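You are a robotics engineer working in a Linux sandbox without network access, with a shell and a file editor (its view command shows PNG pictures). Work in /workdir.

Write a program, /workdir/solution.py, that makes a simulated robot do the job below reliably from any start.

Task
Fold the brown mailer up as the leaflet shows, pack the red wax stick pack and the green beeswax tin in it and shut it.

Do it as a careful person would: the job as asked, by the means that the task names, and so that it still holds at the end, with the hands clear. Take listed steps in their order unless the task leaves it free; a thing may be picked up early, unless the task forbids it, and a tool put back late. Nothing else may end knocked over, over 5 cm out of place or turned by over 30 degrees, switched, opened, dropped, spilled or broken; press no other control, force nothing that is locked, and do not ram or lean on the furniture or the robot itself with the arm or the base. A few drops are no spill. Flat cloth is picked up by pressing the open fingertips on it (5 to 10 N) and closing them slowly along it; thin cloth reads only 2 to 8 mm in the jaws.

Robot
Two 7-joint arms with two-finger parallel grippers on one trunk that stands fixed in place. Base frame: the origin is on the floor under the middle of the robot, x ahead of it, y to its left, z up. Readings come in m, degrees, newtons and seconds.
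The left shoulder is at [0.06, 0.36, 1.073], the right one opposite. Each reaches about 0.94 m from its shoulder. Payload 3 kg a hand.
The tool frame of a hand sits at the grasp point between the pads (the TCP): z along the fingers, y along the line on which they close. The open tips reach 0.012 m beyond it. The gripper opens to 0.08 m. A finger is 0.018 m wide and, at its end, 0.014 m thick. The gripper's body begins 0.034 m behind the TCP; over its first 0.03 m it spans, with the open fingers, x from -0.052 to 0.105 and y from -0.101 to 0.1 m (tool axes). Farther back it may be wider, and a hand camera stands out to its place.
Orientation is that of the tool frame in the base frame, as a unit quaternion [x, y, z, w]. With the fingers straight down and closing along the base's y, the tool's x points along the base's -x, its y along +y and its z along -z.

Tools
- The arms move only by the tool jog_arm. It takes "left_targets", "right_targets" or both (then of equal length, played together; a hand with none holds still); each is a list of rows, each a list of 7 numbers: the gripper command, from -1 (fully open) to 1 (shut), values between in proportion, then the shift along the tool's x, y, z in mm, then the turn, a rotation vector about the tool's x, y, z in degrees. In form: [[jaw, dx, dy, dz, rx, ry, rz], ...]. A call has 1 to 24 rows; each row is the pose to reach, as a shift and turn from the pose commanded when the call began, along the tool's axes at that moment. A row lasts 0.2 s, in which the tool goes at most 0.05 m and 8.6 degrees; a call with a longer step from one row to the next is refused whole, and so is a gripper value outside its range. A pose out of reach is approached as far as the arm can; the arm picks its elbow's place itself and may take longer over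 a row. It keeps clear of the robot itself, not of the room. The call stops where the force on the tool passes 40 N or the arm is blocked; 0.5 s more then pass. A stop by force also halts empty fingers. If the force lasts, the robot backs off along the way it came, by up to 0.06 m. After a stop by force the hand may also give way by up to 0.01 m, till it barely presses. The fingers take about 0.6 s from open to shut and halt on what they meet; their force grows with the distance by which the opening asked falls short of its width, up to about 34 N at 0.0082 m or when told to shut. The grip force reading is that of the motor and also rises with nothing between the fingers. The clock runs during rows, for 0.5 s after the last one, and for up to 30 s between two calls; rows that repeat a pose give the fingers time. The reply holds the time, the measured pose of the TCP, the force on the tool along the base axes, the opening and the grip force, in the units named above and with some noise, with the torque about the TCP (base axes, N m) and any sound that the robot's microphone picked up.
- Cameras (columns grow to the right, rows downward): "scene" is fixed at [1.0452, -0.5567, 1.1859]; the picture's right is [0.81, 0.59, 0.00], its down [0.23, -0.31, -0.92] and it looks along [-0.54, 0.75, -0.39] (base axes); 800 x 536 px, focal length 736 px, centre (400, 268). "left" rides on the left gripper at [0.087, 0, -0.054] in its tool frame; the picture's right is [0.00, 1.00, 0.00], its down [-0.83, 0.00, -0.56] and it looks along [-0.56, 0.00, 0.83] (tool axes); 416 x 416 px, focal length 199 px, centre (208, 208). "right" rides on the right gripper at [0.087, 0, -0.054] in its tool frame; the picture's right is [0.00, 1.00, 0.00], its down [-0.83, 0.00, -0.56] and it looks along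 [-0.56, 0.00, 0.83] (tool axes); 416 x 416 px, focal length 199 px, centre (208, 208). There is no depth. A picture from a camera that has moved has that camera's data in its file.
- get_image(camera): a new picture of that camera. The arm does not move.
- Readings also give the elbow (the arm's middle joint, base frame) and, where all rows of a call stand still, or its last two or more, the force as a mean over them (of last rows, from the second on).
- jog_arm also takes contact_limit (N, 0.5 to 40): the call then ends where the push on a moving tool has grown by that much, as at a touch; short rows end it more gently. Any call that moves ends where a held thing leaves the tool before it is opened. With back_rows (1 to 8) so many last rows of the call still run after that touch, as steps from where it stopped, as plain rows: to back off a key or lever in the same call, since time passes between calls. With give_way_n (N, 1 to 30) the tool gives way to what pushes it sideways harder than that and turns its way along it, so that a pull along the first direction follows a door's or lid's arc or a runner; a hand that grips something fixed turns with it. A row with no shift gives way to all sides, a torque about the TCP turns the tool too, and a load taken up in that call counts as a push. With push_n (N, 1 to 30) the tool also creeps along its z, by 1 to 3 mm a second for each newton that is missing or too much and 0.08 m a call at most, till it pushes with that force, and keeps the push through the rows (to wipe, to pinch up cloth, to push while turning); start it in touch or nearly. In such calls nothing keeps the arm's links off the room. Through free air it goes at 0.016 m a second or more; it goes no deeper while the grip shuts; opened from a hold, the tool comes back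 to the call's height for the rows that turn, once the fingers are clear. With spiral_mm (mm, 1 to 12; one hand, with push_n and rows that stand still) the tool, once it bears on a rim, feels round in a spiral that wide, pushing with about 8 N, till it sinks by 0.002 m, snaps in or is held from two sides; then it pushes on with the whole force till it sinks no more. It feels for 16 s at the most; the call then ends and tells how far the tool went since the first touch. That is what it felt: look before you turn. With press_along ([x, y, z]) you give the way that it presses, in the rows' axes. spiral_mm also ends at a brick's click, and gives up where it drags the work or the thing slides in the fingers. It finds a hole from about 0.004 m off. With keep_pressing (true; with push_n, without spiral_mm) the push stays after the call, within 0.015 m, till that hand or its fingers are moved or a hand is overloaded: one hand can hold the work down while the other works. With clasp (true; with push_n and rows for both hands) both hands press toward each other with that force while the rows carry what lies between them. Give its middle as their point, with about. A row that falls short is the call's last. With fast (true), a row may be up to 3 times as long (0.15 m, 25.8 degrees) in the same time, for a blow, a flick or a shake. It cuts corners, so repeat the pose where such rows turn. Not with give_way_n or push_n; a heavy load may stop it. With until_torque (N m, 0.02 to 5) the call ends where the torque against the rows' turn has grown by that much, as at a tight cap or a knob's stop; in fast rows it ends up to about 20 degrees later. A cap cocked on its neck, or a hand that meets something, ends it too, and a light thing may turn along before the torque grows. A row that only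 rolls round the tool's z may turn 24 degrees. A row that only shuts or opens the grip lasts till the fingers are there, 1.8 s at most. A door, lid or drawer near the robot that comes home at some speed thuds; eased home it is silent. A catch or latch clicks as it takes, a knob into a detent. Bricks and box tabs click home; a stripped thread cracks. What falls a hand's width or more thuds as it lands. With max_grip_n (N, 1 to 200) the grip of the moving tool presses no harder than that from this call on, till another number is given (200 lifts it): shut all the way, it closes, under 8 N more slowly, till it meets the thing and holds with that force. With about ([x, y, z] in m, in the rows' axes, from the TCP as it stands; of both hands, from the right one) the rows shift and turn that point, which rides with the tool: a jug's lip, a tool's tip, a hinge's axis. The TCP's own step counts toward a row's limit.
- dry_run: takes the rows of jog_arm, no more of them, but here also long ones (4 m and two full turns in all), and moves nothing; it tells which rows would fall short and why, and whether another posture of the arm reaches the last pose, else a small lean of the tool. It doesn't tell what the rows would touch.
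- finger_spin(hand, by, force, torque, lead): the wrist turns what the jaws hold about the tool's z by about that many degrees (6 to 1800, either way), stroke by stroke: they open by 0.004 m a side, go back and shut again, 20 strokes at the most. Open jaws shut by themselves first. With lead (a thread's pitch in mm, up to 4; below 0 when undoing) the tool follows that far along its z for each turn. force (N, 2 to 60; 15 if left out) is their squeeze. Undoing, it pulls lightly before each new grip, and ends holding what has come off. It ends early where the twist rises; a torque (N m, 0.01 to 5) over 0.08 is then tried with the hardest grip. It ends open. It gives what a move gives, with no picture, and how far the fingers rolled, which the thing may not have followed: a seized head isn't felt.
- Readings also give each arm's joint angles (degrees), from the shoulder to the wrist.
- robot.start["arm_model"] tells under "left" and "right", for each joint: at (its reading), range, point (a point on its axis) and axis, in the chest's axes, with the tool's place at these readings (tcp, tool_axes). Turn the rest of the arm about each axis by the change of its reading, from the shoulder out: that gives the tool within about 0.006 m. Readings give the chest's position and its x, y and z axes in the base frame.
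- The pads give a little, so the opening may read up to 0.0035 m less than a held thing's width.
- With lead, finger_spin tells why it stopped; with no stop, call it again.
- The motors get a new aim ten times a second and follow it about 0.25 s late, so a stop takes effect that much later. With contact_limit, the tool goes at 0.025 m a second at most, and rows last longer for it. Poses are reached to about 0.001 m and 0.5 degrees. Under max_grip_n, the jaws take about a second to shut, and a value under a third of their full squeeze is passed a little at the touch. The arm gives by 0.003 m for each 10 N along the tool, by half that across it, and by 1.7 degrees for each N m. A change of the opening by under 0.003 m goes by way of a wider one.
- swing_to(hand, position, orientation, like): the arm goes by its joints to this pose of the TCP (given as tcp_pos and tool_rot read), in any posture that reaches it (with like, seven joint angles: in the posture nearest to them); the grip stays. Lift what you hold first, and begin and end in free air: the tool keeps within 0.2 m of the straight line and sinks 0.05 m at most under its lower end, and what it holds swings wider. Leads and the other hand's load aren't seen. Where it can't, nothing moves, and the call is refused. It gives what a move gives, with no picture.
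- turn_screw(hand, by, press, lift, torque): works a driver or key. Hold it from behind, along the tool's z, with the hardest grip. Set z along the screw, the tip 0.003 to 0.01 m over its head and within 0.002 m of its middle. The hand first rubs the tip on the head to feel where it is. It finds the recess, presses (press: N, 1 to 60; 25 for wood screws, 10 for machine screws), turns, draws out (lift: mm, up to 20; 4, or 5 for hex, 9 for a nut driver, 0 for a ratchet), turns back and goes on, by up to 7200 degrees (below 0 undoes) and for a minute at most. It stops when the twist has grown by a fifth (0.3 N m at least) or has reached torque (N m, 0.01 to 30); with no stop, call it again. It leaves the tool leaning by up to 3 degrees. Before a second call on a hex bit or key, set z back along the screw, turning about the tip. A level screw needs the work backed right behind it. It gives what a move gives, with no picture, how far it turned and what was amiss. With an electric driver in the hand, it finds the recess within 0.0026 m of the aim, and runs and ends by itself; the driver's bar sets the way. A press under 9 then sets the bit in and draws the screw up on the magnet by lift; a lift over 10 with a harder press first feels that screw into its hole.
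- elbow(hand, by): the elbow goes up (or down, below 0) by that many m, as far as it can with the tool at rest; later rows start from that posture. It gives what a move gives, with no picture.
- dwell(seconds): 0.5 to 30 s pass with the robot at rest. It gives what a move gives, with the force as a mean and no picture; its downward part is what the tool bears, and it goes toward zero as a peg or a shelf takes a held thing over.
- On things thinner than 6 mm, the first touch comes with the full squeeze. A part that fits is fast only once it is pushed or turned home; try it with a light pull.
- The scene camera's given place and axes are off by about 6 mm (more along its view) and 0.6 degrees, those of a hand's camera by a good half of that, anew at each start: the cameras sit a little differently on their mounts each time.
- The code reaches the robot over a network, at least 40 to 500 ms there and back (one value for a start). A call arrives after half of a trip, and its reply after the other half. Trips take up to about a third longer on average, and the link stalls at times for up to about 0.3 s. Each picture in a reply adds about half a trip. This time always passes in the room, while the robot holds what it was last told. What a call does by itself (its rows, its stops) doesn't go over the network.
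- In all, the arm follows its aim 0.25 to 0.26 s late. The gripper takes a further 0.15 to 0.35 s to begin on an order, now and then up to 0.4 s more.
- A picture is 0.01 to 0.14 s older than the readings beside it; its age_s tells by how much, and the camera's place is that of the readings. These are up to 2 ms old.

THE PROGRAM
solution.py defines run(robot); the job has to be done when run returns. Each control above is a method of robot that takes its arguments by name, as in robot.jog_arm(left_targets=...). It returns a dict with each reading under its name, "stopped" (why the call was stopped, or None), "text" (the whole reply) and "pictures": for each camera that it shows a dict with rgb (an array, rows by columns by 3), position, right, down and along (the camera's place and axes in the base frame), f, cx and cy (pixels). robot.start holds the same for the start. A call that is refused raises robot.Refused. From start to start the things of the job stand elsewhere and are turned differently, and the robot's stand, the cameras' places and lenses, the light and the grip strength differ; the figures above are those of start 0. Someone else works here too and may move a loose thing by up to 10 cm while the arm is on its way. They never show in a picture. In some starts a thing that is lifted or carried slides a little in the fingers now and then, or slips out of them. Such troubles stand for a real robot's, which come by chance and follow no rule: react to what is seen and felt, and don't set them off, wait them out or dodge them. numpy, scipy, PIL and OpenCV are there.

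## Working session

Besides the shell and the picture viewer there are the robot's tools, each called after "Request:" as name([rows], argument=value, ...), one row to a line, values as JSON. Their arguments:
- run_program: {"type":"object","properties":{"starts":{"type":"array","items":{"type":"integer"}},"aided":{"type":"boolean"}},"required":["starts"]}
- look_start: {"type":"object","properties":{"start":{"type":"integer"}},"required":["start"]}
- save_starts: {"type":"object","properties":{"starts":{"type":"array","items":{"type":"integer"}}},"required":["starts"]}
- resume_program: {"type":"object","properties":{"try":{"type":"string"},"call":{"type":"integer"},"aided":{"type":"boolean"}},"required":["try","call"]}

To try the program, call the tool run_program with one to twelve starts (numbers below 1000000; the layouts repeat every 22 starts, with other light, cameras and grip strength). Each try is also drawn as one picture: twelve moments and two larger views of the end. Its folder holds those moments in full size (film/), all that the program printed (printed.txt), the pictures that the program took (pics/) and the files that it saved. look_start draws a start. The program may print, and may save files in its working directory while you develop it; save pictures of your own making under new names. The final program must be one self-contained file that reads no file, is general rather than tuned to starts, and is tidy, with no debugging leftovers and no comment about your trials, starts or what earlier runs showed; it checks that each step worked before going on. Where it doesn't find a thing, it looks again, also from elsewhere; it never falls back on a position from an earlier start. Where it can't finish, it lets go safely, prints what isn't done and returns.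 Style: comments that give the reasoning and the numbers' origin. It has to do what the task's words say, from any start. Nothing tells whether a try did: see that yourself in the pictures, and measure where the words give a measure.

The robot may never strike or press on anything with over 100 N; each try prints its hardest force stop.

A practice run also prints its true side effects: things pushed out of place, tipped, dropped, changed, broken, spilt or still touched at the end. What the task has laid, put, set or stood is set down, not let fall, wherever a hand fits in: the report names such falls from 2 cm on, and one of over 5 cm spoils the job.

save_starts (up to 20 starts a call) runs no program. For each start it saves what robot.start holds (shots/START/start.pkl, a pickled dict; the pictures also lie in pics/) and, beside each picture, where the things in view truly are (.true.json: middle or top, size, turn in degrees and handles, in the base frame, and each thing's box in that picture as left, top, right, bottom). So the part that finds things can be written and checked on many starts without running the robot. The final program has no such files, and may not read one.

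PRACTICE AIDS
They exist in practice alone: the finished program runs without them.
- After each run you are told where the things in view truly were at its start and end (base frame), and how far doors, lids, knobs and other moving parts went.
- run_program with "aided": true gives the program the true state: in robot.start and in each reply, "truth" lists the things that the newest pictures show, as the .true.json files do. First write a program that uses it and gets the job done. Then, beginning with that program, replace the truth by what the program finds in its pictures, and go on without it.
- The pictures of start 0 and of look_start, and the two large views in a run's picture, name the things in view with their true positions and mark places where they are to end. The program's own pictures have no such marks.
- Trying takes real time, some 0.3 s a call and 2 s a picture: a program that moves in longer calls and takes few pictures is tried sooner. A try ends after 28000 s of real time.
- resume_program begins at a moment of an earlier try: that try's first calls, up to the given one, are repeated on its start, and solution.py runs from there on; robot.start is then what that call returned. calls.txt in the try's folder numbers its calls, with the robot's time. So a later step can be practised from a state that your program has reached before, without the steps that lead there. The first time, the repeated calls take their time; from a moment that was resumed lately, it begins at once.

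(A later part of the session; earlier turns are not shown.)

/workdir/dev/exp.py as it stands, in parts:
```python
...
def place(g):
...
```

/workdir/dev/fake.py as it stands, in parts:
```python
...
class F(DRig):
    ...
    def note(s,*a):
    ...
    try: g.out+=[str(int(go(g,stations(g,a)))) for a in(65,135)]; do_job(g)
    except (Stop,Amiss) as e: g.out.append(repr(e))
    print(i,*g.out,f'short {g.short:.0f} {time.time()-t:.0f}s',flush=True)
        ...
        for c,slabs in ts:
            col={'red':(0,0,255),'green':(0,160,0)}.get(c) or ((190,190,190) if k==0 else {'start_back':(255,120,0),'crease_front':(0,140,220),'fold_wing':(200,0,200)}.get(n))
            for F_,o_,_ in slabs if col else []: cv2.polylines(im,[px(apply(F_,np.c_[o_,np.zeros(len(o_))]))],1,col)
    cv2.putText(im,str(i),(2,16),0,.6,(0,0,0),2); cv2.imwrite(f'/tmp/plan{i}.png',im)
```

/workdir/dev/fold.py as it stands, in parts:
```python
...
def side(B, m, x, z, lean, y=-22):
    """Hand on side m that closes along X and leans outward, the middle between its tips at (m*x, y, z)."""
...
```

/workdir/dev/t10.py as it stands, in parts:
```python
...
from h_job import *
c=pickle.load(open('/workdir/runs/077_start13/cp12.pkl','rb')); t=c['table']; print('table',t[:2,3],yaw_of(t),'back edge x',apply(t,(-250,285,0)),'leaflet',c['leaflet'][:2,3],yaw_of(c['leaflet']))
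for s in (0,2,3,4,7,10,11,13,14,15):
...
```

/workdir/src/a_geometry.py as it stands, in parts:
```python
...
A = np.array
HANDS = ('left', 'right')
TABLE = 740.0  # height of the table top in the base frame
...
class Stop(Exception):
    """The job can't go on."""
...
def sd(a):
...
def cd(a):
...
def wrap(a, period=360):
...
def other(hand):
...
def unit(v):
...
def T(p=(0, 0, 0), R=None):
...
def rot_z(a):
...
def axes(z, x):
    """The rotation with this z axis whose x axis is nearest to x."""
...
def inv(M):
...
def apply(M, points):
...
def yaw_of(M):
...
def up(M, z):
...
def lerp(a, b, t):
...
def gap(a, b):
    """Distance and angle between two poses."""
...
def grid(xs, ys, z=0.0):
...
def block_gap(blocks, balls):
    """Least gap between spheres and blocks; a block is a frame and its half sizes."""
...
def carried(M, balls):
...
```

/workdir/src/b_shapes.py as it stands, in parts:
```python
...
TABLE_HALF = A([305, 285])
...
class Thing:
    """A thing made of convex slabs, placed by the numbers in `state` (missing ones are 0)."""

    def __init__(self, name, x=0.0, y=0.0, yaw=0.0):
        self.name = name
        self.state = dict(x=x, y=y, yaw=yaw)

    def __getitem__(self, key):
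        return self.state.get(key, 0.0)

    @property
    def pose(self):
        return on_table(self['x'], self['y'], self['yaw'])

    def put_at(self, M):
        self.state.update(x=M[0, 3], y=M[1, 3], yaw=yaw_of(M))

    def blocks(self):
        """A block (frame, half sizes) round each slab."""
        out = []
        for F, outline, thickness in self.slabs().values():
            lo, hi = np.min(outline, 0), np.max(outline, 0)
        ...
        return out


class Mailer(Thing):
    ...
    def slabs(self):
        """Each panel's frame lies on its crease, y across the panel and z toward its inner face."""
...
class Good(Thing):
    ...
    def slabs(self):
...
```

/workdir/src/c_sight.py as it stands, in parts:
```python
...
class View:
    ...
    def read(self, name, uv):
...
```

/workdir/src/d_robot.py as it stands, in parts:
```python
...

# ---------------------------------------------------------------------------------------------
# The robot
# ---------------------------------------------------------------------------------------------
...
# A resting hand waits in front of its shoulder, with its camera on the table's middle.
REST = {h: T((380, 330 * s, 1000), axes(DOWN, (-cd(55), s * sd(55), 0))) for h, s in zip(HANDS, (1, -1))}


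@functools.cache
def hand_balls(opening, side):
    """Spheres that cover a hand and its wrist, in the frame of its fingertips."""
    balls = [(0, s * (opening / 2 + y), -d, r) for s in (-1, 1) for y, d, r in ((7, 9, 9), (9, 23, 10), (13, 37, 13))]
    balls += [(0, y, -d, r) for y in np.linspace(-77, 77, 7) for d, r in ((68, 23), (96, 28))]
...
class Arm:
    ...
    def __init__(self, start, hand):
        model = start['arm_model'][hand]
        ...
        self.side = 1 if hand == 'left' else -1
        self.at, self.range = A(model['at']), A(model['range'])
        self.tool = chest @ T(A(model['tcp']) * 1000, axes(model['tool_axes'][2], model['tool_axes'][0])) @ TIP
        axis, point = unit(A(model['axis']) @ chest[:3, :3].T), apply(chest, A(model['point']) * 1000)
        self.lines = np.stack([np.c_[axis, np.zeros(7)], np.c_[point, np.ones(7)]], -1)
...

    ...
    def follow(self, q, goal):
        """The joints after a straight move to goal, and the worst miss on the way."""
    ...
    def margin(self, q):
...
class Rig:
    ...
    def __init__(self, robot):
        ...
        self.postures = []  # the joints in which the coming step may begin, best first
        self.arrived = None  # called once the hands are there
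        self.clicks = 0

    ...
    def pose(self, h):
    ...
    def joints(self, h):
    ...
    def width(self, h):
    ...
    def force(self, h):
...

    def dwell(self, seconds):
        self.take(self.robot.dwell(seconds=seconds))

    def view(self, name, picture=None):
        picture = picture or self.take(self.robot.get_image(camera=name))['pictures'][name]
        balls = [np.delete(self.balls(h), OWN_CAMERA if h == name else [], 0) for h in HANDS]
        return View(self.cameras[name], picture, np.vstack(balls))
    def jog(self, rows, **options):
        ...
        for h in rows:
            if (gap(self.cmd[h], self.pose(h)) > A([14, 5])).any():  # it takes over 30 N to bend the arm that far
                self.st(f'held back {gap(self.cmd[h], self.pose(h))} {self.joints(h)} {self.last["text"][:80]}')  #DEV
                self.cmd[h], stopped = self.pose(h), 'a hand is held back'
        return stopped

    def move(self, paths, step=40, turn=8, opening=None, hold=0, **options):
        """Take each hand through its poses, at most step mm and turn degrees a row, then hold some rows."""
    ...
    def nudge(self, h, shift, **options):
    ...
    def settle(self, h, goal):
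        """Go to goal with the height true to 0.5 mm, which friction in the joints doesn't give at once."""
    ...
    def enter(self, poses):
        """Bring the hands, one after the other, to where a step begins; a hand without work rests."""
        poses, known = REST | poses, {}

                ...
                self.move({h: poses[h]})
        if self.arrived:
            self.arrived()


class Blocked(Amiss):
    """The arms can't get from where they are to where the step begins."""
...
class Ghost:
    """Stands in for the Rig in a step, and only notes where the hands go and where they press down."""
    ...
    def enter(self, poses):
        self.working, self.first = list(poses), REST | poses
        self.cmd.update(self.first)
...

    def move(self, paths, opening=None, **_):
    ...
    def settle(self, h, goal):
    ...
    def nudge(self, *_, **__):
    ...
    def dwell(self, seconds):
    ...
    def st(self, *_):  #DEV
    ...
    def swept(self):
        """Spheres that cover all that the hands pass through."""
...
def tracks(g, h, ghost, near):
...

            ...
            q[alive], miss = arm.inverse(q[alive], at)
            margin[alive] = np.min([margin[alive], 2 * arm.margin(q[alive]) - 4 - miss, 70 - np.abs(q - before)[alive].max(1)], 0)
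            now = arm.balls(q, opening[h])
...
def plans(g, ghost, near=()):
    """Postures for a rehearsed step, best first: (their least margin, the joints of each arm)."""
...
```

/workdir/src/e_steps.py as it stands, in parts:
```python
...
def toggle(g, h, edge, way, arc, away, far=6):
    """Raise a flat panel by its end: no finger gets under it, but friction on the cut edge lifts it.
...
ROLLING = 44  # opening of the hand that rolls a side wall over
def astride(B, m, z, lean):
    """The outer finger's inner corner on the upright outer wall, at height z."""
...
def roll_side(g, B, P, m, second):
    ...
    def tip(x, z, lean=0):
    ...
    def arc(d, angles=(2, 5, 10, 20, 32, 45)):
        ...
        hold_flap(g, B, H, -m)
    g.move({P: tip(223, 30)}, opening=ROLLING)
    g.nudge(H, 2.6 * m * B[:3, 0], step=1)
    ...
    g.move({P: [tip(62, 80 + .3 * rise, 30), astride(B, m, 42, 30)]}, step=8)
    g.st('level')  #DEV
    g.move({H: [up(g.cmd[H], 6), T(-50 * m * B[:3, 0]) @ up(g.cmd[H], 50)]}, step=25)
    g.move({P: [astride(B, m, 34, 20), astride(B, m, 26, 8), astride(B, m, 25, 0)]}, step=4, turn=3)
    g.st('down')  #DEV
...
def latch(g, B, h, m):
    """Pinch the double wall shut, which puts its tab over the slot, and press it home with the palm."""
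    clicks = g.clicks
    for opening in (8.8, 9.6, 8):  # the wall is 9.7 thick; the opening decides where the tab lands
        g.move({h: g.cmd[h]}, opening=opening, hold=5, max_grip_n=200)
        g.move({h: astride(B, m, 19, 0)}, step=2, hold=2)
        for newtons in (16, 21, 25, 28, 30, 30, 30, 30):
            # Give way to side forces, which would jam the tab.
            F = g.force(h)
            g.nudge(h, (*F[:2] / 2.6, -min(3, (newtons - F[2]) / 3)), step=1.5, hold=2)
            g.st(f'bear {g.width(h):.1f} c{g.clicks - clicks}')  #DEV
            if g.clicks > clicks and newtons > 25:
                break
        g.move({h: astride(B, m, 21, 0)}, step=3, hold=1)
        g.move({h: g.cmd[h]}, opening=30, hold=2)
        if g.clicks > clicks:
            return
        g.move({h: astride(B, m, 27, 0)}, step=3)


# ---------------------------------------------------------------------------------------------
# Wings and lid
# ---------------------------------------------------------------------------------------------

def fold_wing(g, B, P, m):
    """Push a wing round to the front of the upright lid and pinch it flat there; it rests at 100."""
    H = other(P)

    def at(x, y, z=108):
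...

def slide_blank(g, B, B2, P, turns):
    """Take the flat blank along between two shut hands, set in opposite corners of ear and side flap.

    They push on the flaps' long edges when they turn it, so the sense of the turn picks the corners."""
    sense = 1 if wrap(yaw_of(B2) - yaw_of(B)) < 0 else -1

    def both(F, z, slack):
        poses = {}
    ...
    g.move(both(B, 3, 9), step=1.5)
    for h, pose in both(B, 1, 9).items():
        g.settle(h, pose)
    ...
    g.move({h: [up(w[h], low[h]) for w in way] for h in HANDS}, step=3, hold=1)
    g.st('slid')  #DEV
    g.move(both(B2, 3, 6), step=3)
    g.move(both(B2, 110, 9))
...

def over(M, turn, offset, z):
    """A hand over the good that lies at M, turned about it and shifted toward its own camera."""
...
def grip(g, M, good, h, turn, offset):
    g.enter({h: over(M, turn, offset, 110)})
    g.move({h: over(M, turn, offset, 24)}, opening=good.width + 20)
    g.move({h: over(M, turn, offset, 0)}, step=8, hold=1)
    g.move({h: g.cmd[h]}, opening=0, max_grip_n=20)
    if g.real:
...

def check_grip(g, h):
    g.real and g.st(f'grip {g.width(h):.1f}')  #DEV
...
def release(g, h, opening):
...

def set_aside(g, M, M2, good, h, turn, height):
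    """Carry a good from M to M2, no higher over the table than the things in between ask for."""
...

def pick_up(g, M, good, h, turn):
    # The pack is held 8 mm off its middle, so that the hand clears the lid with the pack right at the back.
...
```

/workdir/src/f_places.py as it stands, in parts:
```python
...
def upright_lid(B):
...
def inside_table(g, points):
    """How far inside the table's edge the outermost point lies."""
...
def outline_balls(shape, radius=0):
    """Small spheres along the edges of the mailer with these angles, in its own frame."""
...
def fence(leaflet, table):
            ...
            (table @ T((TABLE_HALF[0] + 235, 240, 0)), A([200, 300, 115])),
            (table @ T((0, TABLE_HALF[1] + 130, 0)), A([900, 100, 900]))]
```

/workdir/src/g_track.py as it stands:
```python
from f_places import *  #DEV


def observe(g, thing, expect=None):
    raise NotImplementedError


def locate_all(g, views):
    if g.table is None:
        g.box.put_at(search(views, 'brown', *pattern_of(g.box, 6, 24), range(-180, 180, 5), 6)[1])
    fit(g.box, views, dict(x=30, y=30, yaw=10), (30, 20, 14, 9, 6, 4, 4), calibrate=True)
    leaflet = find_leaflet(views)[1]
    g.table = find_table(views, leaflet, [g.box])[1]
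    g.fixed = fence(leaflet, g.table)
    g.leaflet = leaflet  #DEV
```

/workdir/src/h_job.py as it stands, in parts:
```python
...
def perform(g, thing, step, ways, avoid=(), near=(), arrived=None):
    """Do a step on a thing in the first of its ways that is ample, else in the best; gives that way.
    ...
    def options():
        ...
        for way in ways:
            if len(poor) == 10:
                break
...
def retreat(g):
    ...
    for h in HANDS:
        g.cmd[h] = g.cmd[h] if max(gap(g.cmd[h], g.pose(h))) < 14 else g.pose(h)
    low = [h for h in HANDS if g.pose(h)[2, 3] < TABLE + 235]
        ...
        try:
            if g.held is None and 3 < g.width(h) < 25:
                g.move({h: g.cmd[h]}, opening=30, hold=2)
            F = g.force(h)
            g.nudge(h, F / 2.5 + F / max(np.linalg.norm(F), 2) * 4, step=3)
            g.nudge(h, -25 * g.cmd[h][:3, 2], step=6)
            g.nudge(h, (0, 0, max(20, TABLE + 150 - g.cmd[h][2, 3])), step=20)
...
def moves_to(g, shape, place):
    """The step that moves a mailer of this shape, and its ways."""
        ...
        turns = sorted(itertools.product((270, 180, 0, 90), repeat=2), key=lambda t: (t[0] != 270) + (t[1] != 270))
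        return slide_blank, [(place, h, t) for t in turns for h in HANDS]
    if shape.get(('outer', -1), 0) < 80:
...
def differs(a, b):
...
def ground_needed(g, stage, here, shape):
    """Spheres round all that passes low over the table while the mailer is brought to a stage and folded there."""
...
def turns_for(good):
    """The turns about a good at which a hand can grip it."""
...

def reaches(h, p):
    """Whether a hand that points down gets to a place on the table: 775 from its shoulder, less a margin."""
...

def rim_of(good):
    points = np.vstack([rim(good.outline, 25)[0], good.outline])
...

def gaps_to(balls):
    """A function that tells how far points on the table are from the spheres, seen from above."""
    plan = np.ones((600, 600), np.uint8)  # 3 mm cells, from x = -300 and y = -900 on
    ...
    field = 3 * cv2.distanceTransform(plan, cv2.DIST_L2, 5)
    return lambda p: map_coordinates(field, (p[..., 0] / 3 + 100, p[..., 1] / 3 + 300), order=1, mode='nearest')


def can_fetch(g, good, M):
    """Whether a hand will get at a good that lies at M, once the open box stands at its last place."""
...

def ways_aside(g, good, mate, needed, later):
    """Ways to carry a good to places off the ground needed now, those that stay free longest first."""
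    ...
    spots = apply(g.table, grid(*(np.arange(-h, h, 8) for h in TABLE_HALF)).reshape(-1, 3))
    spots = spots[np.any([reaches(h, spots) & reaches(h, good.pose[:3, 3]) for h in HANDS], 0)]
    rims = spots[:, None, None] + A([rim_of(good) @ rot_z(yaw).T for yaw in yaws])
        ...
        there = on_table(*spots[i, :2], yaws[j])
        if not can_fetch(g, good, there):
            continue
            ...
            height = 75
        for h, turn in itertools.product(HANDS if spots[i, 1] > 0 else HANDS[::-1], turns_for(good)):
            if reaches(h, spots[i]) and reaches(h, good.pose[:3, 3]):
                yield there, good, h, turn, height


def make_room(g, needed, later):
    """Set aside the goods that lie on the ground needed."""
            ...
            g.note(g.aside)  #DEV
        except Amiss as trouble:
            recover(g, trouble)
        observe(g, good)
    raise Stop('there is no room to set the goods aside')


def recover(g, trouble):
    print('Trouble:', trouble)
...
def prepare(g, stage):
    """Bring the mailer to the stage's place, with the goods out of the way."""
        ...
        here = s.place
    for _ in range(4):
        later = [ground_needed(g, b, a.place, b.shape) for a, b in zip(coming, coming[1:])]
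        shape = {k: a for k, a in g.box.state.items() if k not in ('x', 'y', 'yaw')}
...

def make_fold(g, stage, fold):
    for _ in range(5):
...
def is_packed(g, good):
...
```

```bash
cd /workdir; cat > dev/ed.py <<'E'
def sub(path,a,b,n=1):
    path='/workdir/'+{'a':'src/a_geometry.py','b':'src/b_shapes.py','c':'src/c_sight.py','d':'src/d_robot.py','e':'src/e_steps.py','f':'src/f_places.py','g':'src/g_track.py','h':'src/h_job.py'}.get(path,path)
    s=open(path).read(); assert a in s,(path,a); open(path,'w').write(s.replace(a,b) if n==0 else s.replace(a,b,n))
def between(path,a,b,new):
    """replace from a up to (not including) b"""
    p='/workdir/'+{'a':'src/a_geometry.py','b':'src/b_shapes.py','c':'src/c_sight.py','d':'src/d_robot.py','e':'src/e_steps.py','f':'src/f_places.py','g':'src/g_track.py','h':'src/h_job.py'}.get(path,path)
    s=open(p).read(); i=s.index(a); j=s.index(b,i) if b else len(s); open(p,'w').write(s[:i]+new+s[j:])
E
cd dev; python3 - <<'E'
from ed import *
sub('d',"""

@functools.cache
def hand_balls""",'''

def with_rest(poses):
    """Add the hands without work. One rests higher and farther out while the other works on its side."""
    def rest(h, s):
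        crowded = other(h) in poses and s * poses[other(h)][1, 3] > 130
        return T((-40, 140 * s, 100)) @ REST[h] if crowded else REST[h]

    return {h: poses[h] if h in poses else rest(h, s) for h, s in zip(HANDS, (1, -1))}


@functools.cache
def hand_balls''')
sub('d',"poses, known = REST | poses, {}","poses, known = with_rest(poses), {}")
sub('d',"list(poses), REST | poses","list(poses), with_rest(poses)")
sub('d',"""A(model['at']), A(model['range'])
""","""A(model['at']), A(model['range'])
        self.range[3, 1] = 163  # bent further, the forearm comes too near the upper arm
""")
between('d',"            if (gap(self.cmd[h], self.pose(h)) > A([14, 5])).any()","                self.cmd[h], stopped =","""            # The arm gives by up to 0.5 mm a newton; a wider gap means that it can't follow.
            if (gap(self.cmd[h], self.pose(h)) > A([8, 3]) + np.linalg.norm(self.force(h)) * A([.5, .1])).any():
                self.st(f'held back {A(gap(self.cmd[h], self.pose(h)))} {self.joints(h)}')  #DEV
""")
sub('d',"""        if self.arrived:
            self.arrived()
""","""        self.look()

    def look(self):
        if self.arrived:
            self.arrived()
""")
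sub('d',"self.arrived = None  # called once the hands are there","self.arrived = None  # checks, before the hands touch it, that the thing is still where it was seen")
sub('d',"""    def dwell(self, seconds):
        pass
""","""    def dwell(self, seconds):
        pass

    def look(self):
        pass
""")
sub('f',"(table @ T((0, TABLE_HALF[1] + 130, 0))","(table @ T((0, TABLE_HALF[1] + 90, 0))")
# side walls
between('e',"    g.move({P: tip(223, 30)}, opening=ROLLING)","    g.st('level')  #DEV",'''    if g.real and g.box['outer', m] > 25:
        # The wall is half rolled already: come down outside it and push it up.
        g.move({P: [T(x * m * B[:3, 0]) @ astride(B, m, z, 30) for x, z in ((85, 95), (70, 50), (45, 44), (0, 42))]}, opening=ROLLING, step=8)
    else:
        g.move({P: tip(223, 30)}, opening=ROLLING)
        g.nudge(H, 2.6 * m * B[:3, 0], step=1)
        if not g.real or g.box['inner', m] < 22:
            d = toggle(g, P, tip(214, 0), -m * B[:3, 0], arc, [tip(215, 50), tip(225, 30)])
            g.move({P: arc(d, (58, 70))}, step=8, hold=1)
            g.move({P: [tip(182, 62), tip(205, 55), tip(222, 30)]}, step=15)
        # Now the end stands off the table: get under it, and wipe up and over with the finger's side.
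        g.move({P: [tip(219, 4), tip(213, 4), tip(207, 13, 5), tip(195, 24, 12), tip(178, 33, 18), tip(163, 41, 22)]}, step=8)
        g.move({P: [tip(x, z + k * rise, lean) for x, z, k, lean in ((151, 54, .4, 25), (136, 73, .8, 28), (116, 85, 1, 30), (90, 87, .8, 30))]}, step=10)
        g.st('3/4')  #DEV
        g.move({P: [tip(62, 80 + .3 * rise, 30), astride(B, m, 42, 30)]}, step=8)
''')
sub('e',"[astride(B, m, 34, 20), astride(B, m, 26, 8), astride(B, m, 25, 0)]","[astride(B, m, 37, 20), astride(B, m, 34, 8), astride(B, m, 33, 0)]")
between('e',"    clicks = g.clicks\n","# ---------------------------------------------------------------------------------------------\n# Wings",'''    clicks = g.clicks
    for opening in (8.8, 8, 9.6, 7):  # the wall is 9.7 thick; the opening decides where the tab lands
        # The inner tip has to stay on the inner wall's face: on its end it would jam and tip the box.
        g.move({h: g.cmd[h]}, opening=30, hold=4, max_grip_n=200)
        g.move({h: astride(B, m, 29, 0)}, opening=20, step=2, hold=4)
        g.move({h: astride(B, m, 25, 0)}, step=2)
        g.move({h: g.cmd[h]}, opening=opening, hold=5)
        g.st(f'pinch {g.width(h):.1f}')  #DEV
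        if g.width(h) < 13:
            g.move({h: astride(B, m, 19, 0)}, step=2, hold=2)
            for newtons in (16, 21, 25, 28, 30, 30, 30, 30):
                # Give way to side forces, which would jam the tab.
                F = g.force(h)
                g.nudge(h, (*F[:2] / 2.6, -min(3, (newtons - F[2]) / 3)), step=1.5, hold=2)
                g.st(f'bear {g.width(h):.1f} c{g.clicks - clicks}')  #DEV
                if g.clicks > clicks and newtons > 25:
                    break
            g.move({h: astride(B, m, 22, 0)}, step=3, hold=1)
        g.move({h: g.cmd[h]}, opening=30, hold=2)
        if g.clicks > clicks:
            return
        g.move({h: astride(B, m, 31, 0)}, step=3)
    g.move({h: g.cmd[h]}, opening=80, hold=2)  # else the inner wall springs open and hooks the finger


''')
# sliding
between('e',"    for h, pose in both(B, 1, 9).items():","    g.st('slid')",'''    for h, pose in both(B, 1.3, 9).items():
        g.settle(h, pose)
    low = {h: (g.cmd[h] - pose)[2, 3] for h, pose in both(B, 1.3, 9).items()}
    for t in np.linspace(0, 1, int(max(gap(B, B2) / A([22, 8]))) + 2):
        g.move({h: up(pose, low[h]) for h, pose in both(lerp(B, B2, t), 1.3, .8).items()}, step=2.5, hold=1)
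        g.st('slide')  #DEV
        for h in HANDS if g.real else ():  # keep the tips between the table and the card's top
            low[h] += .7 * (TABLE + 1.3 - g.pose(h)[2, 3])
''')
sub('e',"    g.st('slid')  #DEV\n","")
sub('e',"""    g.move({h: over(M, turn, offset, 24)}, opening=good.width + 20)
    g.move({h: over(M, turn, offset, 0)}, step=8, hold=1)
""","""    g.move({h: over(M, turn, offset, 34)}, opening=good.width + 22)
    g.look()
    g.move({h: over(M, turn, offset, 22)})
    g.move({h: over(M, turn, offset, 0)}, step=4, hold=1, contact_limit=8)
""")
sub('h',"""            if g.held is None and 3 < g.width(h) < 25:
                g.move({h: g.cmd[h]}, opening=30, hold=2)
            F = g.force(h)
            g.nudge(h, F / 2.5 + F / max(np.linalg.norm(F), 2) * 4, step=3)
""","""            F = g.force(h)
            g.nudge(h, F / 2.5 + F / max(np.linalg.norm(F), 2) * 4, step=3)
            if g.held is None and g.open[h] < 35 and g.width(h) > 2:
                g.move({h: g.cmd[h]}, opening=70, hold=3, max_grip_n=200)
""")
sub('h',"if max(gap(g.cmd[h], g.pose(h))) < 14 else","if max(gap(g.cmd[h], g.pose(h))) < 20 else")
between('h',"def can_fetch(","def ways_aside(",'''def box_blocks(g, B):
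    """Blocks round the mailer as it is folded now, if it stood at B."""
    return [(B @ inv(g.box.pose) @ F, half) for F, half in g.box.blocks()]


def can_fetch(g, good, M, blocks):
    """Whether a hand gets at a good that lies at M among these blocks."""
    ghosts = (Ghost(g, pick_up, M, good, h, turn) for h in HANDS if reaches(h, M[:3, 3]) for turn in turns_for(good))
    return any(block_gap(g.fixed + blocks, ghost.swept()) > 3 and plans(g, ghost, blocks)[0][0] > 8 for ghost in ghosts)


def open_box(B):
    return upright_lid(B) + [(B @ T((0, 0, 32)), A([90, 53, 32]))]


''')
sub('h',"def ways_aside(g, good, mate, needed, later):","def ways_aside(g, good, mate, needed, later, choosy):")
sub('h',"if not can_fetch(g, good, there):","if choosy and not can_fetch(g, good, there, open_box(g.stages[-1].place)):")
between('h',"def make_room(","def recover(",'''def move_box(g, place):
    perform(g, g.box, *moves_to(g, g.box.shape, place), [t for t in g.goods if t['z'] == 0])
    g.box.put_at(place)
    observe(g, g.box)


def on_ground(gaps, good):
    return good['z'] == 0 and gaps(apply(good.pose, rim_of(good))).min() < 4


def make_way_for(g, good):
    """Draw the mailer off a good that lies too near it to be gripped."""
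    here, outline = g.box.pose, outline_balls(g.box.shape)
    for far, way, turn in itertools.product((40, 80, 120, 160), range(0, 360, 30), (0, 20, -20)):
        B = T((far * cd(way), far * sd(way), 0)) @ here @ T(R=rot_z(turn))
        if inside_table(g, apply(B, grid((-88, 88), (-51, 51)))) < 15 or block_gap(g.fixed, carried(B, outline)) < 15:
            continue
        path = np.vstack([carried(lerp(here, B, t), outline) for t in np.linspace(.2, 1, 5)])
        if not any(on_ground(gaps_to(path[path[:, 2] < TABLE + 26]), t) for t in g.goods) and can_fetch(g, good, good.pose, box_blocks(g, B)):
            try:
                return move_box(g, B)
            except Blocked:
                continue
    raise Blocked(f'{good.name} is out of reach')


def put_aside(g, good, needed, later):
    mate, = (t for t in g.goods if t is not good)
    if not can_fetch(g, good, good.pose, g.box.blocks()):
        return make_way_for(g, good)
    if not can_fetch(g, good, good.pose, g.box.blocks() + mate.blocks()):
        good, mate = mate, good
        needed = gaps_to(np.c_[mate.pose[None, :3, 3], 90], needed)
    for choosy in (True, False):
        try:
            good.put_at(perform(g, good, set_aside, ways_aside(g, good, mate, needed, later, choosy), (mate, g.box))[0])
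            g.note(g.aside)  #DEV
            return observe(g, good)
        except Blocked:
            if not choosy:
                raise


''')
sub('h',"def gaps_to(balls):","def gaps_to(balls, more=None):")
sub('h',"how far points on the table are from the spheres, seen from above.","how far points on the table are from the spheres, seen from above, or from more.")
sub('h',"    return lambda p: map_coordinates(field, (p[..., 0] / 3 + 100, p[..., 1] / 3 + 300), order=1, mode='nearest')",
"    return lambda p: np.minimum(map_coordinates(field, (p[..., 0] / 3 + 100, p[..., 1] / 3 + 300), order=1, mode='nearest'),\n                                more(p) if more else np.inf)")
between('h',"    for _ in range(4):\n        later =","def make_fold(",'''    for attempt in range(12):
        needed = gaps_to(ground_needed(g, stage, g.box.pose, g.box.shape))
        in_way = [t for t in g.goods if on_ground(needed, t)]
        if stage is g.stages[-1] and not in_way:
            in_way = [t for t in g.goods if t['z'] == 0 and not can_fetch(g, t, t.pose, open_box(stage.place))]
        try:
            if in_way:
                later = [ground_needed(g, b, a.place, b.shape) for a, b in zip(coming, coming[1:])]
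                put_aside(g, in_way[attempt % len(in_way)], needed, gaps_to(np.vstack([np.empty((0, 4)), *later]), needed))
            elif differs(g.box.pose, stage.place) and g.box['tilt'] < 10:
                move_box(g, stage.place)
            else:
                return
        except Amiss as trouble:
            recover(g, trouble)
            for thing in (g.box, *in_way):
                observe(g, thing)
    raise Stop('there is no room to work on the mailer')


''')
sub('h',"""        except Amiss as trouble:
            recover(g, trouble)
    raise Stop(f'{good.name} could not be packed')""","""        except Amiss as trouble:
            recover(g, trouble)
            if g.held is None:
                observe(g, good)
                if not is_packed(g, good):
                    prepare(g, g.stages[-1])
    raise Stop(f'{good.name} could not be packed')""")
sub('b',"""    def put_at(self, M):""","""    @property
    def shape(self):
        return {k: a for k, a in self.state.items() if k not in ('x', 'y', 'yaw')}

    def put_at(self, M):""")
E
./F 1 5 6 12 16 17 20 21 13 3
```

```text
TROUBLE the beeswax tin is out of reach
1* seas9 r(63,40,276,115) Stop('there is no room to work on the mailer')  41s
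TROUBLE the wax stick pack is out of reach
5 seas9 g(13,13,66,13) Stop('there is no room to work on the mailer')  61s
TROUBLE the mailer is out of reach
TROUBLE the beeswax tin is out of reach
12 r(9,9,202,16)* drbyfr9* !-81 lain3 piup9 lain9 fowi14 fowi14  40s
  field = 3 * cv2.distanceTransform(plan, cv2.DIST_L2, 5)
TROUBLE the mailer is out of reach
TROUBLE the beeswax tin is out of reach
6 seas9 r(13,13,28,16) seas9 g(17,17,24,117) drbyfr9* crba19 drbyfr9* foea10 !-82 rosi7 drbysi9* lain3 piup9 lain9 fowi14 fowi14 short 13 101s
TROUBLE the wax stick pack is out of reach
17 seas9 g(15,15,510,23) Stop('there is no room to work on the mailer')  33s
TROUBLE the mailer is out of reach
16 r(23,18,93,44) g(13,13,168,13) drbyfr9* drbyfr9* !-89 rosi12* lain3 piup9 lain9 fowi14 fowi14  77s
TROUBLE the mailer is out of reach
21 seas9 r(51,44,449,55) seas8 g(39,39,12,31) Stop('there is no room to work on the mailer')  105s
/workdir/src/h_job.py:152: RuntimeWarning: overflow encountered in multiply
  field = 3 * cv2.distanceTransform(plan, cv2.DIST_L2, 5)
TROUBLE the beeswax tin is out of reach
13 seas9 r(13,0,39,25) g(20,20,377,71) slbl7* drbyfr9* drbyfr9* foea17 foea11 foea13 piup9 lain9 piup5 lain5 fowi14 fowi14  92s
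/workdir/src/h_job.py:152: RuntimeWarning: overflow encountered in multiply
  field = 3 * cv2.distanceTransform(plan, cv2.DIST_L2, 5)
TROUBLE the wax stick pack is out of reach
3 seas9 r(42,13,200,91) g(13,13,73,21) drbyfr9* drbyfr9* foea18 foea10 piup9 lain9 lain3 fowi14 fowi14  43s
TROUBLE the beeswax tin is out of reach
20 Stop('there is no room to work on the mailer')  383s
```

```bash
cd /workdir/dev; python3 - <<'E'
from ed import *
sub('d',"T((-40, 140 * s, 100)) @ REST[h]","T((10, 150 * s, 100)) @ REST[h]")
sub('d',"REST = {h: T((380, 330 * s, 1000)","REST = {h: T((405, 345 * s, 1010)")
sub('d',"2 * arm.margin(q[alive]) - 4 - miss,","2 * arm.margin(q[alive]) - 4 * (h in ghost.working) - miss,")
sub('h',"    field = 3 * cv2.distanceTransform(plan, cv2.DIST_L2, 5)","    field = 3 * np.minimum(cv2.distanceTransform(plan, cv2.DIST_L2, 5), 600)")
sub('h',"    for attempt in range(12):","    for attempt in range(9):")
sub('dev/fake.py',"    except (Stop,Amiss) as e: g.out.append(repr(e))","    except (Stop,Amiss) as e: g.out.append(repr(e)); g.drawn.append(('end',[(t.colour,list(t.slabs().values())) for t in (g.box,*g.goods)])); g.out.append(str([A([*s.place[:2,3],yaw_of(s.place)]).round().tolist() for s in g.stages if s.place is not None]))")
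sub('dev/fake.py',"'fold_wing':(200,0,200)}","'fold_wing':(200,0,200),'end':(0,0,0)}")
sub('dev/fake.py',"    cv2.putText(","    for sy in(360,-360): cv2.circle(im,tuple(px(A([[60,sy,0]]))[0].tolist()),755//3,(200,200,0))\n    cv2.putText(")
E
./F 1 5 17 21 6 13 16 12 20; python3 -c "
import cv2,numpy as np
cv2.imwrite('/workdir/pics/v.png',cv2.resize(np.hstack([cv2.imread(f'/tmp/plan{i}.png') for i in (1,5,17,20,21)]),None,fx=1.25,fy=1.25))"
```

```text
TROUBLE the beeswax tin is out of reach
1* r(34,14,248,139) Stop('there is no room to work on the mailer') [[545.0, 15.0, -130.0], [545.0, -45.0, -130.0], [590.0, -60.0, -85.0], [590.0, -60.0, -85.0]]  24s
TROUBLE the wax stick pack is out of reach
17 g(15,15,510,23) Stop('there is no room to work on the mailer') [[530.0, -15.0, -45.0], [500.0, -30.0, -50.0], [575.0, -60.0, -75.0], [575.0, -60.0, -75.0]]  16s
TROUBLE the mailer is out of reach
5 seas16 r(13,13,135,15) g(20,12,419,63)* crba17* foea11 !-54 rosi9 g(111,111,423,63)* lain14 piup19 lain14 fowi14 fowi14  45s
TROUBLE the mailer is out of reach
21 r(32,13,421,87) g(20,20,41,31) Stop('there is no room to work on the mailer') [[470.0, -15.0, -55.0], [470.0, -15.0, -50.0], [470.0, -15.0, -50.0], [560.0, 30.0, -95.0]]  57s
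TROUBLE the mailer is out of reach
6 seas18 r(22,22,27,32) seas18 g(17,17,24,117)* crba19* foea10 !-82 rosi7* lain14 piup15 lain14 fowi14 fowi14 short 13 54s
13 r(41,11,187,24) g(20,20,377,71) slbl7*** foea17 foea11 foea13 piup16 lain14 piup18 lain14 fowi14 fowi14  28s
TROUBLE the mailer is out of reach
16 seas17 r(23,18,93,44) g(13,13,168,13)** !-89 rosi12 drbysi17* piup17 lain14 lain14 fowi14 fowi14  47s
TROUBLE the mailer is out of reach
12 seas16 r(21,21,262,29)** !-81 piup17 lain14 piup17 lain14 fowi14 fowi14  26s
TROUBLE the wax stick pack is out of reach
20 seas6 g(20,20,481,21)* stba18* foea17 foea12 foea-3 Stop('there is no room to work on the mailer') [[598.0, -69.0, -128.0], [530.0, -45.0, -130.0], [605.0, -30.0, -115.0], [605.0, -30.0, -115.0]] short 20 55s
```

View /workdir/pics/v.png

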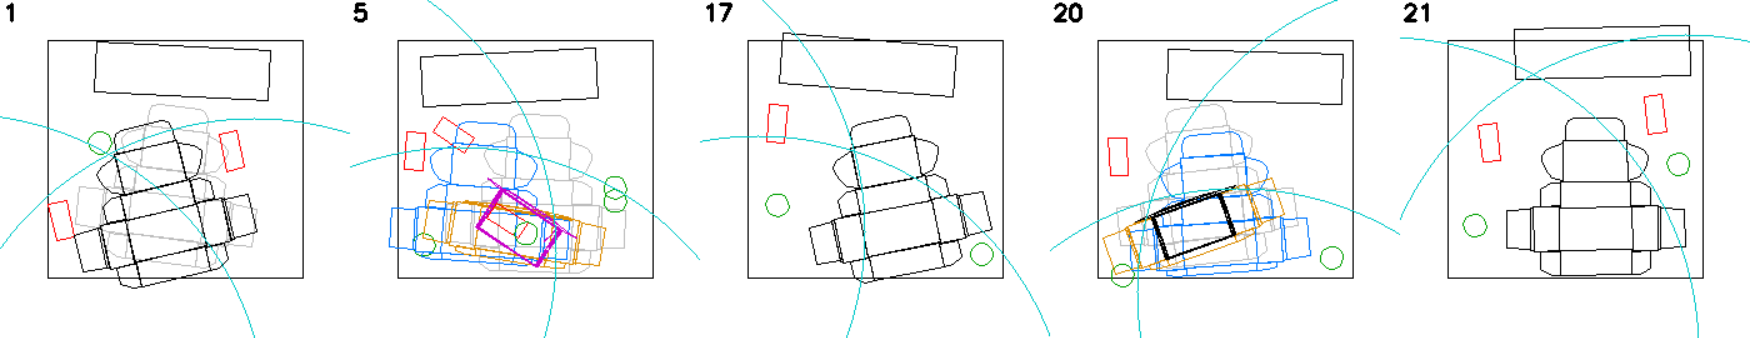

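```bash
cd /workdir/dev; python3 - <<'E'
from ed import *
between('e',"def over(M,","def check_grip(",'''def over(M, turn, offset, z, lean=0):
    """A hand over the good that lies at M, turned about it and shifted toward its own camera.

    It reaches farther if it leans away from that camera."""
    return M @ T(R=rot_z(turn)) @ T((offset + 8 * sd(lean), 0, GRIP_HEIGHT + z + 2 * sd(lean)), axes((sd(lean), 0, -cd(lean)), (1, 0, 0)))


def grip(g, M, good, h, turn, offset, lean=0):
    g.enter({h: over(M, turn, offset, 110, lean)})
    g.move({h: over(M, turn, offset, 34, lean)}, opening=good.width + 22)
    g.look()
    g.move({h: over(M, turn, offset, 22, lean)})
    g.move({h: over(M, turn, offset, 0, lean)}, step=4, hold=1, contact_limit=8)
    g.move({h: g.cmd[h]}, opening=0, max_grip_n=20)
    if g.real:
        g.held = good
        check_grip(g, h)


''')
between('e',"def set_aside(","def pick_up(",'''def set_aside(g, M, M2, good, h, turn, lean, height):
    """Carry a good from M to M2, no higher over the table than the things in between ask for."""
    grip(g, M, good, h, turn, 0, lean)
    g.move({h: [over(F, turn, 0, z, lean) for F, z in ((M, height), (M2, height), (M2, 6))]}, step=20)
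    g.move({h: over(M2, turn, 0, 0, lean)}, step=2, hold=1)
    check_grip(g, h)
    release(g, h, good.width + 20)
    g.move({h: over(M2, turn, 0, 110, lean)})


''')
sub('e',"def slide_blank(g, B, B2, P, turns):","def slide_blank(g, B, B2, P, turns, sense):")
sub('e','''opposite corners of ear and side flap.

    They push on the flaps' long edges when they turn it, so the sense of the turn picks the corners."""
    sense = 1 if wrap(yaw_of(B2) - yaw_of(B)) < 0 else -1

''','''opposite corners of ear and side flap."""
''')
sub('h',"""        return slide_blank, [(place, h, t) for t in turns for h in HANDS]""","""        best = 1 if wrap(yaw_of(place) - g.box['yaw']) < 0 else -1  # these corners turn it by the flaps' long edges
        return slide_blank, [(place, h, t, sense) for t in turns for sense in (best, -best) for h in HANDS]""")
between('h',"def reaches(","def rim_of(",'''def reaches(h, p, lean=0):
    """Whether a hand gets to a place on the table: 775 from its shoulder if it points down, less a margin."""
    return np.linalg.norm(p[..., :2] - (60, 360 if h == 'left' else -360), axis=-1) < 755 + 200 * sd(lean)


def grips(good, *places, leans=(0, 32)):
    """The hands, turns and leans with which a good may be gripped at all of these places."""
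    for lean, h in itertools.product(leans, HANDS if places[-1][1, 3] > 0 else HANDS[::-1]):
        for turn in turns_for(good):
            outward_by = [(M[:3, :3] @ (cd(turn), sd(turn), 0))[:2] @ unit(M[:2, 3] - (60, 360 if h == 'left' else -360)) for M in places]
            if all(reaches(h, M[:3, 3], lean * k) for M, k in zip(places, outward_by)) and (not lean or min(outward_by) > 0):
                yield h, turn, lean


''')
between('h',"def can_fetch(","def open_box(",'''def can_fetch(g, good, M, blocks, leans=(0,)):
    """Whether a hand gets at a good that lies at M among these blocks."""
    ghosts = (Ghost(g, grip, M, good, h, turn, 8, lean) for h, turn, lean in grips(good, M, leans=leans))
    return any(block_gap(g.fixed + blocks, ghost.swept()) > 3 and plans(g, ghost, blocks)[0][0] > 8 for ghost in ghosts)


''')
sub('h',"spots = spots[np.any([reaches(h, spots) & reaches(h, good.pose[:3, 3]) for h in HANDS], 0)]","spots = spots[np.any([reaches(h, spots, 0 if choosy else 20) & reaches(h, good.pose[:3, 3], 32) for h in HANDS], 0)]")
sub('h',"""        for h, turn in itertools.product(HANDS if spots[i, 1] > 0 else HANDS[::-1], turns_for(good)):
            if reaches(h, spots[i]) and reaches(h, good.pose[:3, 3]):
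                yield there, good, h, turn, height""","""        for way in grips(good, good.pose, there):
            yield there, good, *way, height""")
sub('h',"can_fetch(g, good, good.pose, box_blocks(g, B))","can_fetch(g, good, good.pose, box_blocks(g, B), (0, 32))")
sub('h',"""    if not can_fetch(g, good, good.pose, g.box.blocks()):
        return make_way_for(g, good)
    if not can_fetch(g, good, good.pose, g.box.blocks() + mate.blocks()):""","""    if not can_fetch(g, good, good.pose, g.box.blocks(), (0, 32)):
        return make_way_for(g, good)
    if not can_fetch(g, good, good.pose, g.box.blocks() + mate.blocks(), (0, 32)):""")
sub('h',"            if len(poor) == 10:","            if len(poor) == 16:")
E
./F 1 17 21 20; python3 fake.py v 20 | grep -E "here|spot" | sed -n 4,22p | tr '\n' ';' | tr -s ' ' | cut -c1-900
```

```text
1* g(24,17,348,183) r(22,22,27,106)* drbyfr17* stba16* lain14 lain14 fowi14 fowi14  22s
TROUBLE the wax stick pack is out of reach
17 g(15,15,510,23) Stop('there is no room to work on the mailer') [[530.0, -15.0, -45.0], [500.0, -30.0, -50.0], [575.0, -60.0, -75.0], [575.0, -60.0, -75.0]]  24s
TROUBLE the wax stick pack is out of reach
20 g(20,20,341,127) drbyfr17* stba18* foea17 foea12 foea-3 Stop('there is no room to work on the mailer') [[598.0, -69.0, -128.0], [530.0, -45.0, -130.0], [605.0, -30.0, -115.0], [605.0, -30.0, -115.0]] short 20 49s
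TROUBLE the mailer is out of reach
21 r(32,13,421,87) g(20,20,41,31) slbl13* stfr17* crfr4 Stop('the right back ear would not fold') [[470.0, -15.0, -55.0], [470.0, -15.0, -50.0], [470.0, -15.0, -50.0], [560.0, 30.0, -95.0]]  111s
 here [ 530. -45. -130.] [9, -14, -99, -99, 9, 9, 9, -99]; spot (605, -30, -115) 1.1 [42, 17, 12, -3, 22, 42, 30, 25]; spot (575, -75, -115) 1.2 [27, 4, -99]; spot (590, 0, -125) 1.5 [36, 14, 16, -99]; spot (590, -45, -125) 1.5 [29, 9, 6, -99]; spot (635, -30, -125) 1.6 [43, 20, 21, -99]; spot (545, -45, -125) 1.6 [17, -2, -99]; spot (590, -90, -125) 1.7 [24, 4, -99]; spot (530, -90, -120) 1.7 [12, -14]; spot (545, -90, -130) 2.0 [9, -99]; spot (590, 15, -135) 2.0 [35, 8, 22, -99]; spot (590, -30, -135) 2.0 [28, 5, 15, -99]; spot (560, -135, -130) 2.1 [10, -15]; spot (545, -15, -135) 2.1 [17, -99]; spot (635, -30, -135) 2.1 [41, 15, 22, -99]; here [ 605. -30. -115.] [14, 14, 50];20 1 1 stfr29 seas23 g(20,20,341,127) drbyfr17* stba18 raba24 crba41 drbyfr22* crfr42 foea17 foea12 foea-3 foea22 sqwa45 rosi30 rosi29 Stop('there is no room to work on the mailer') [[598.0, -69.0, -128.0], [530.
```

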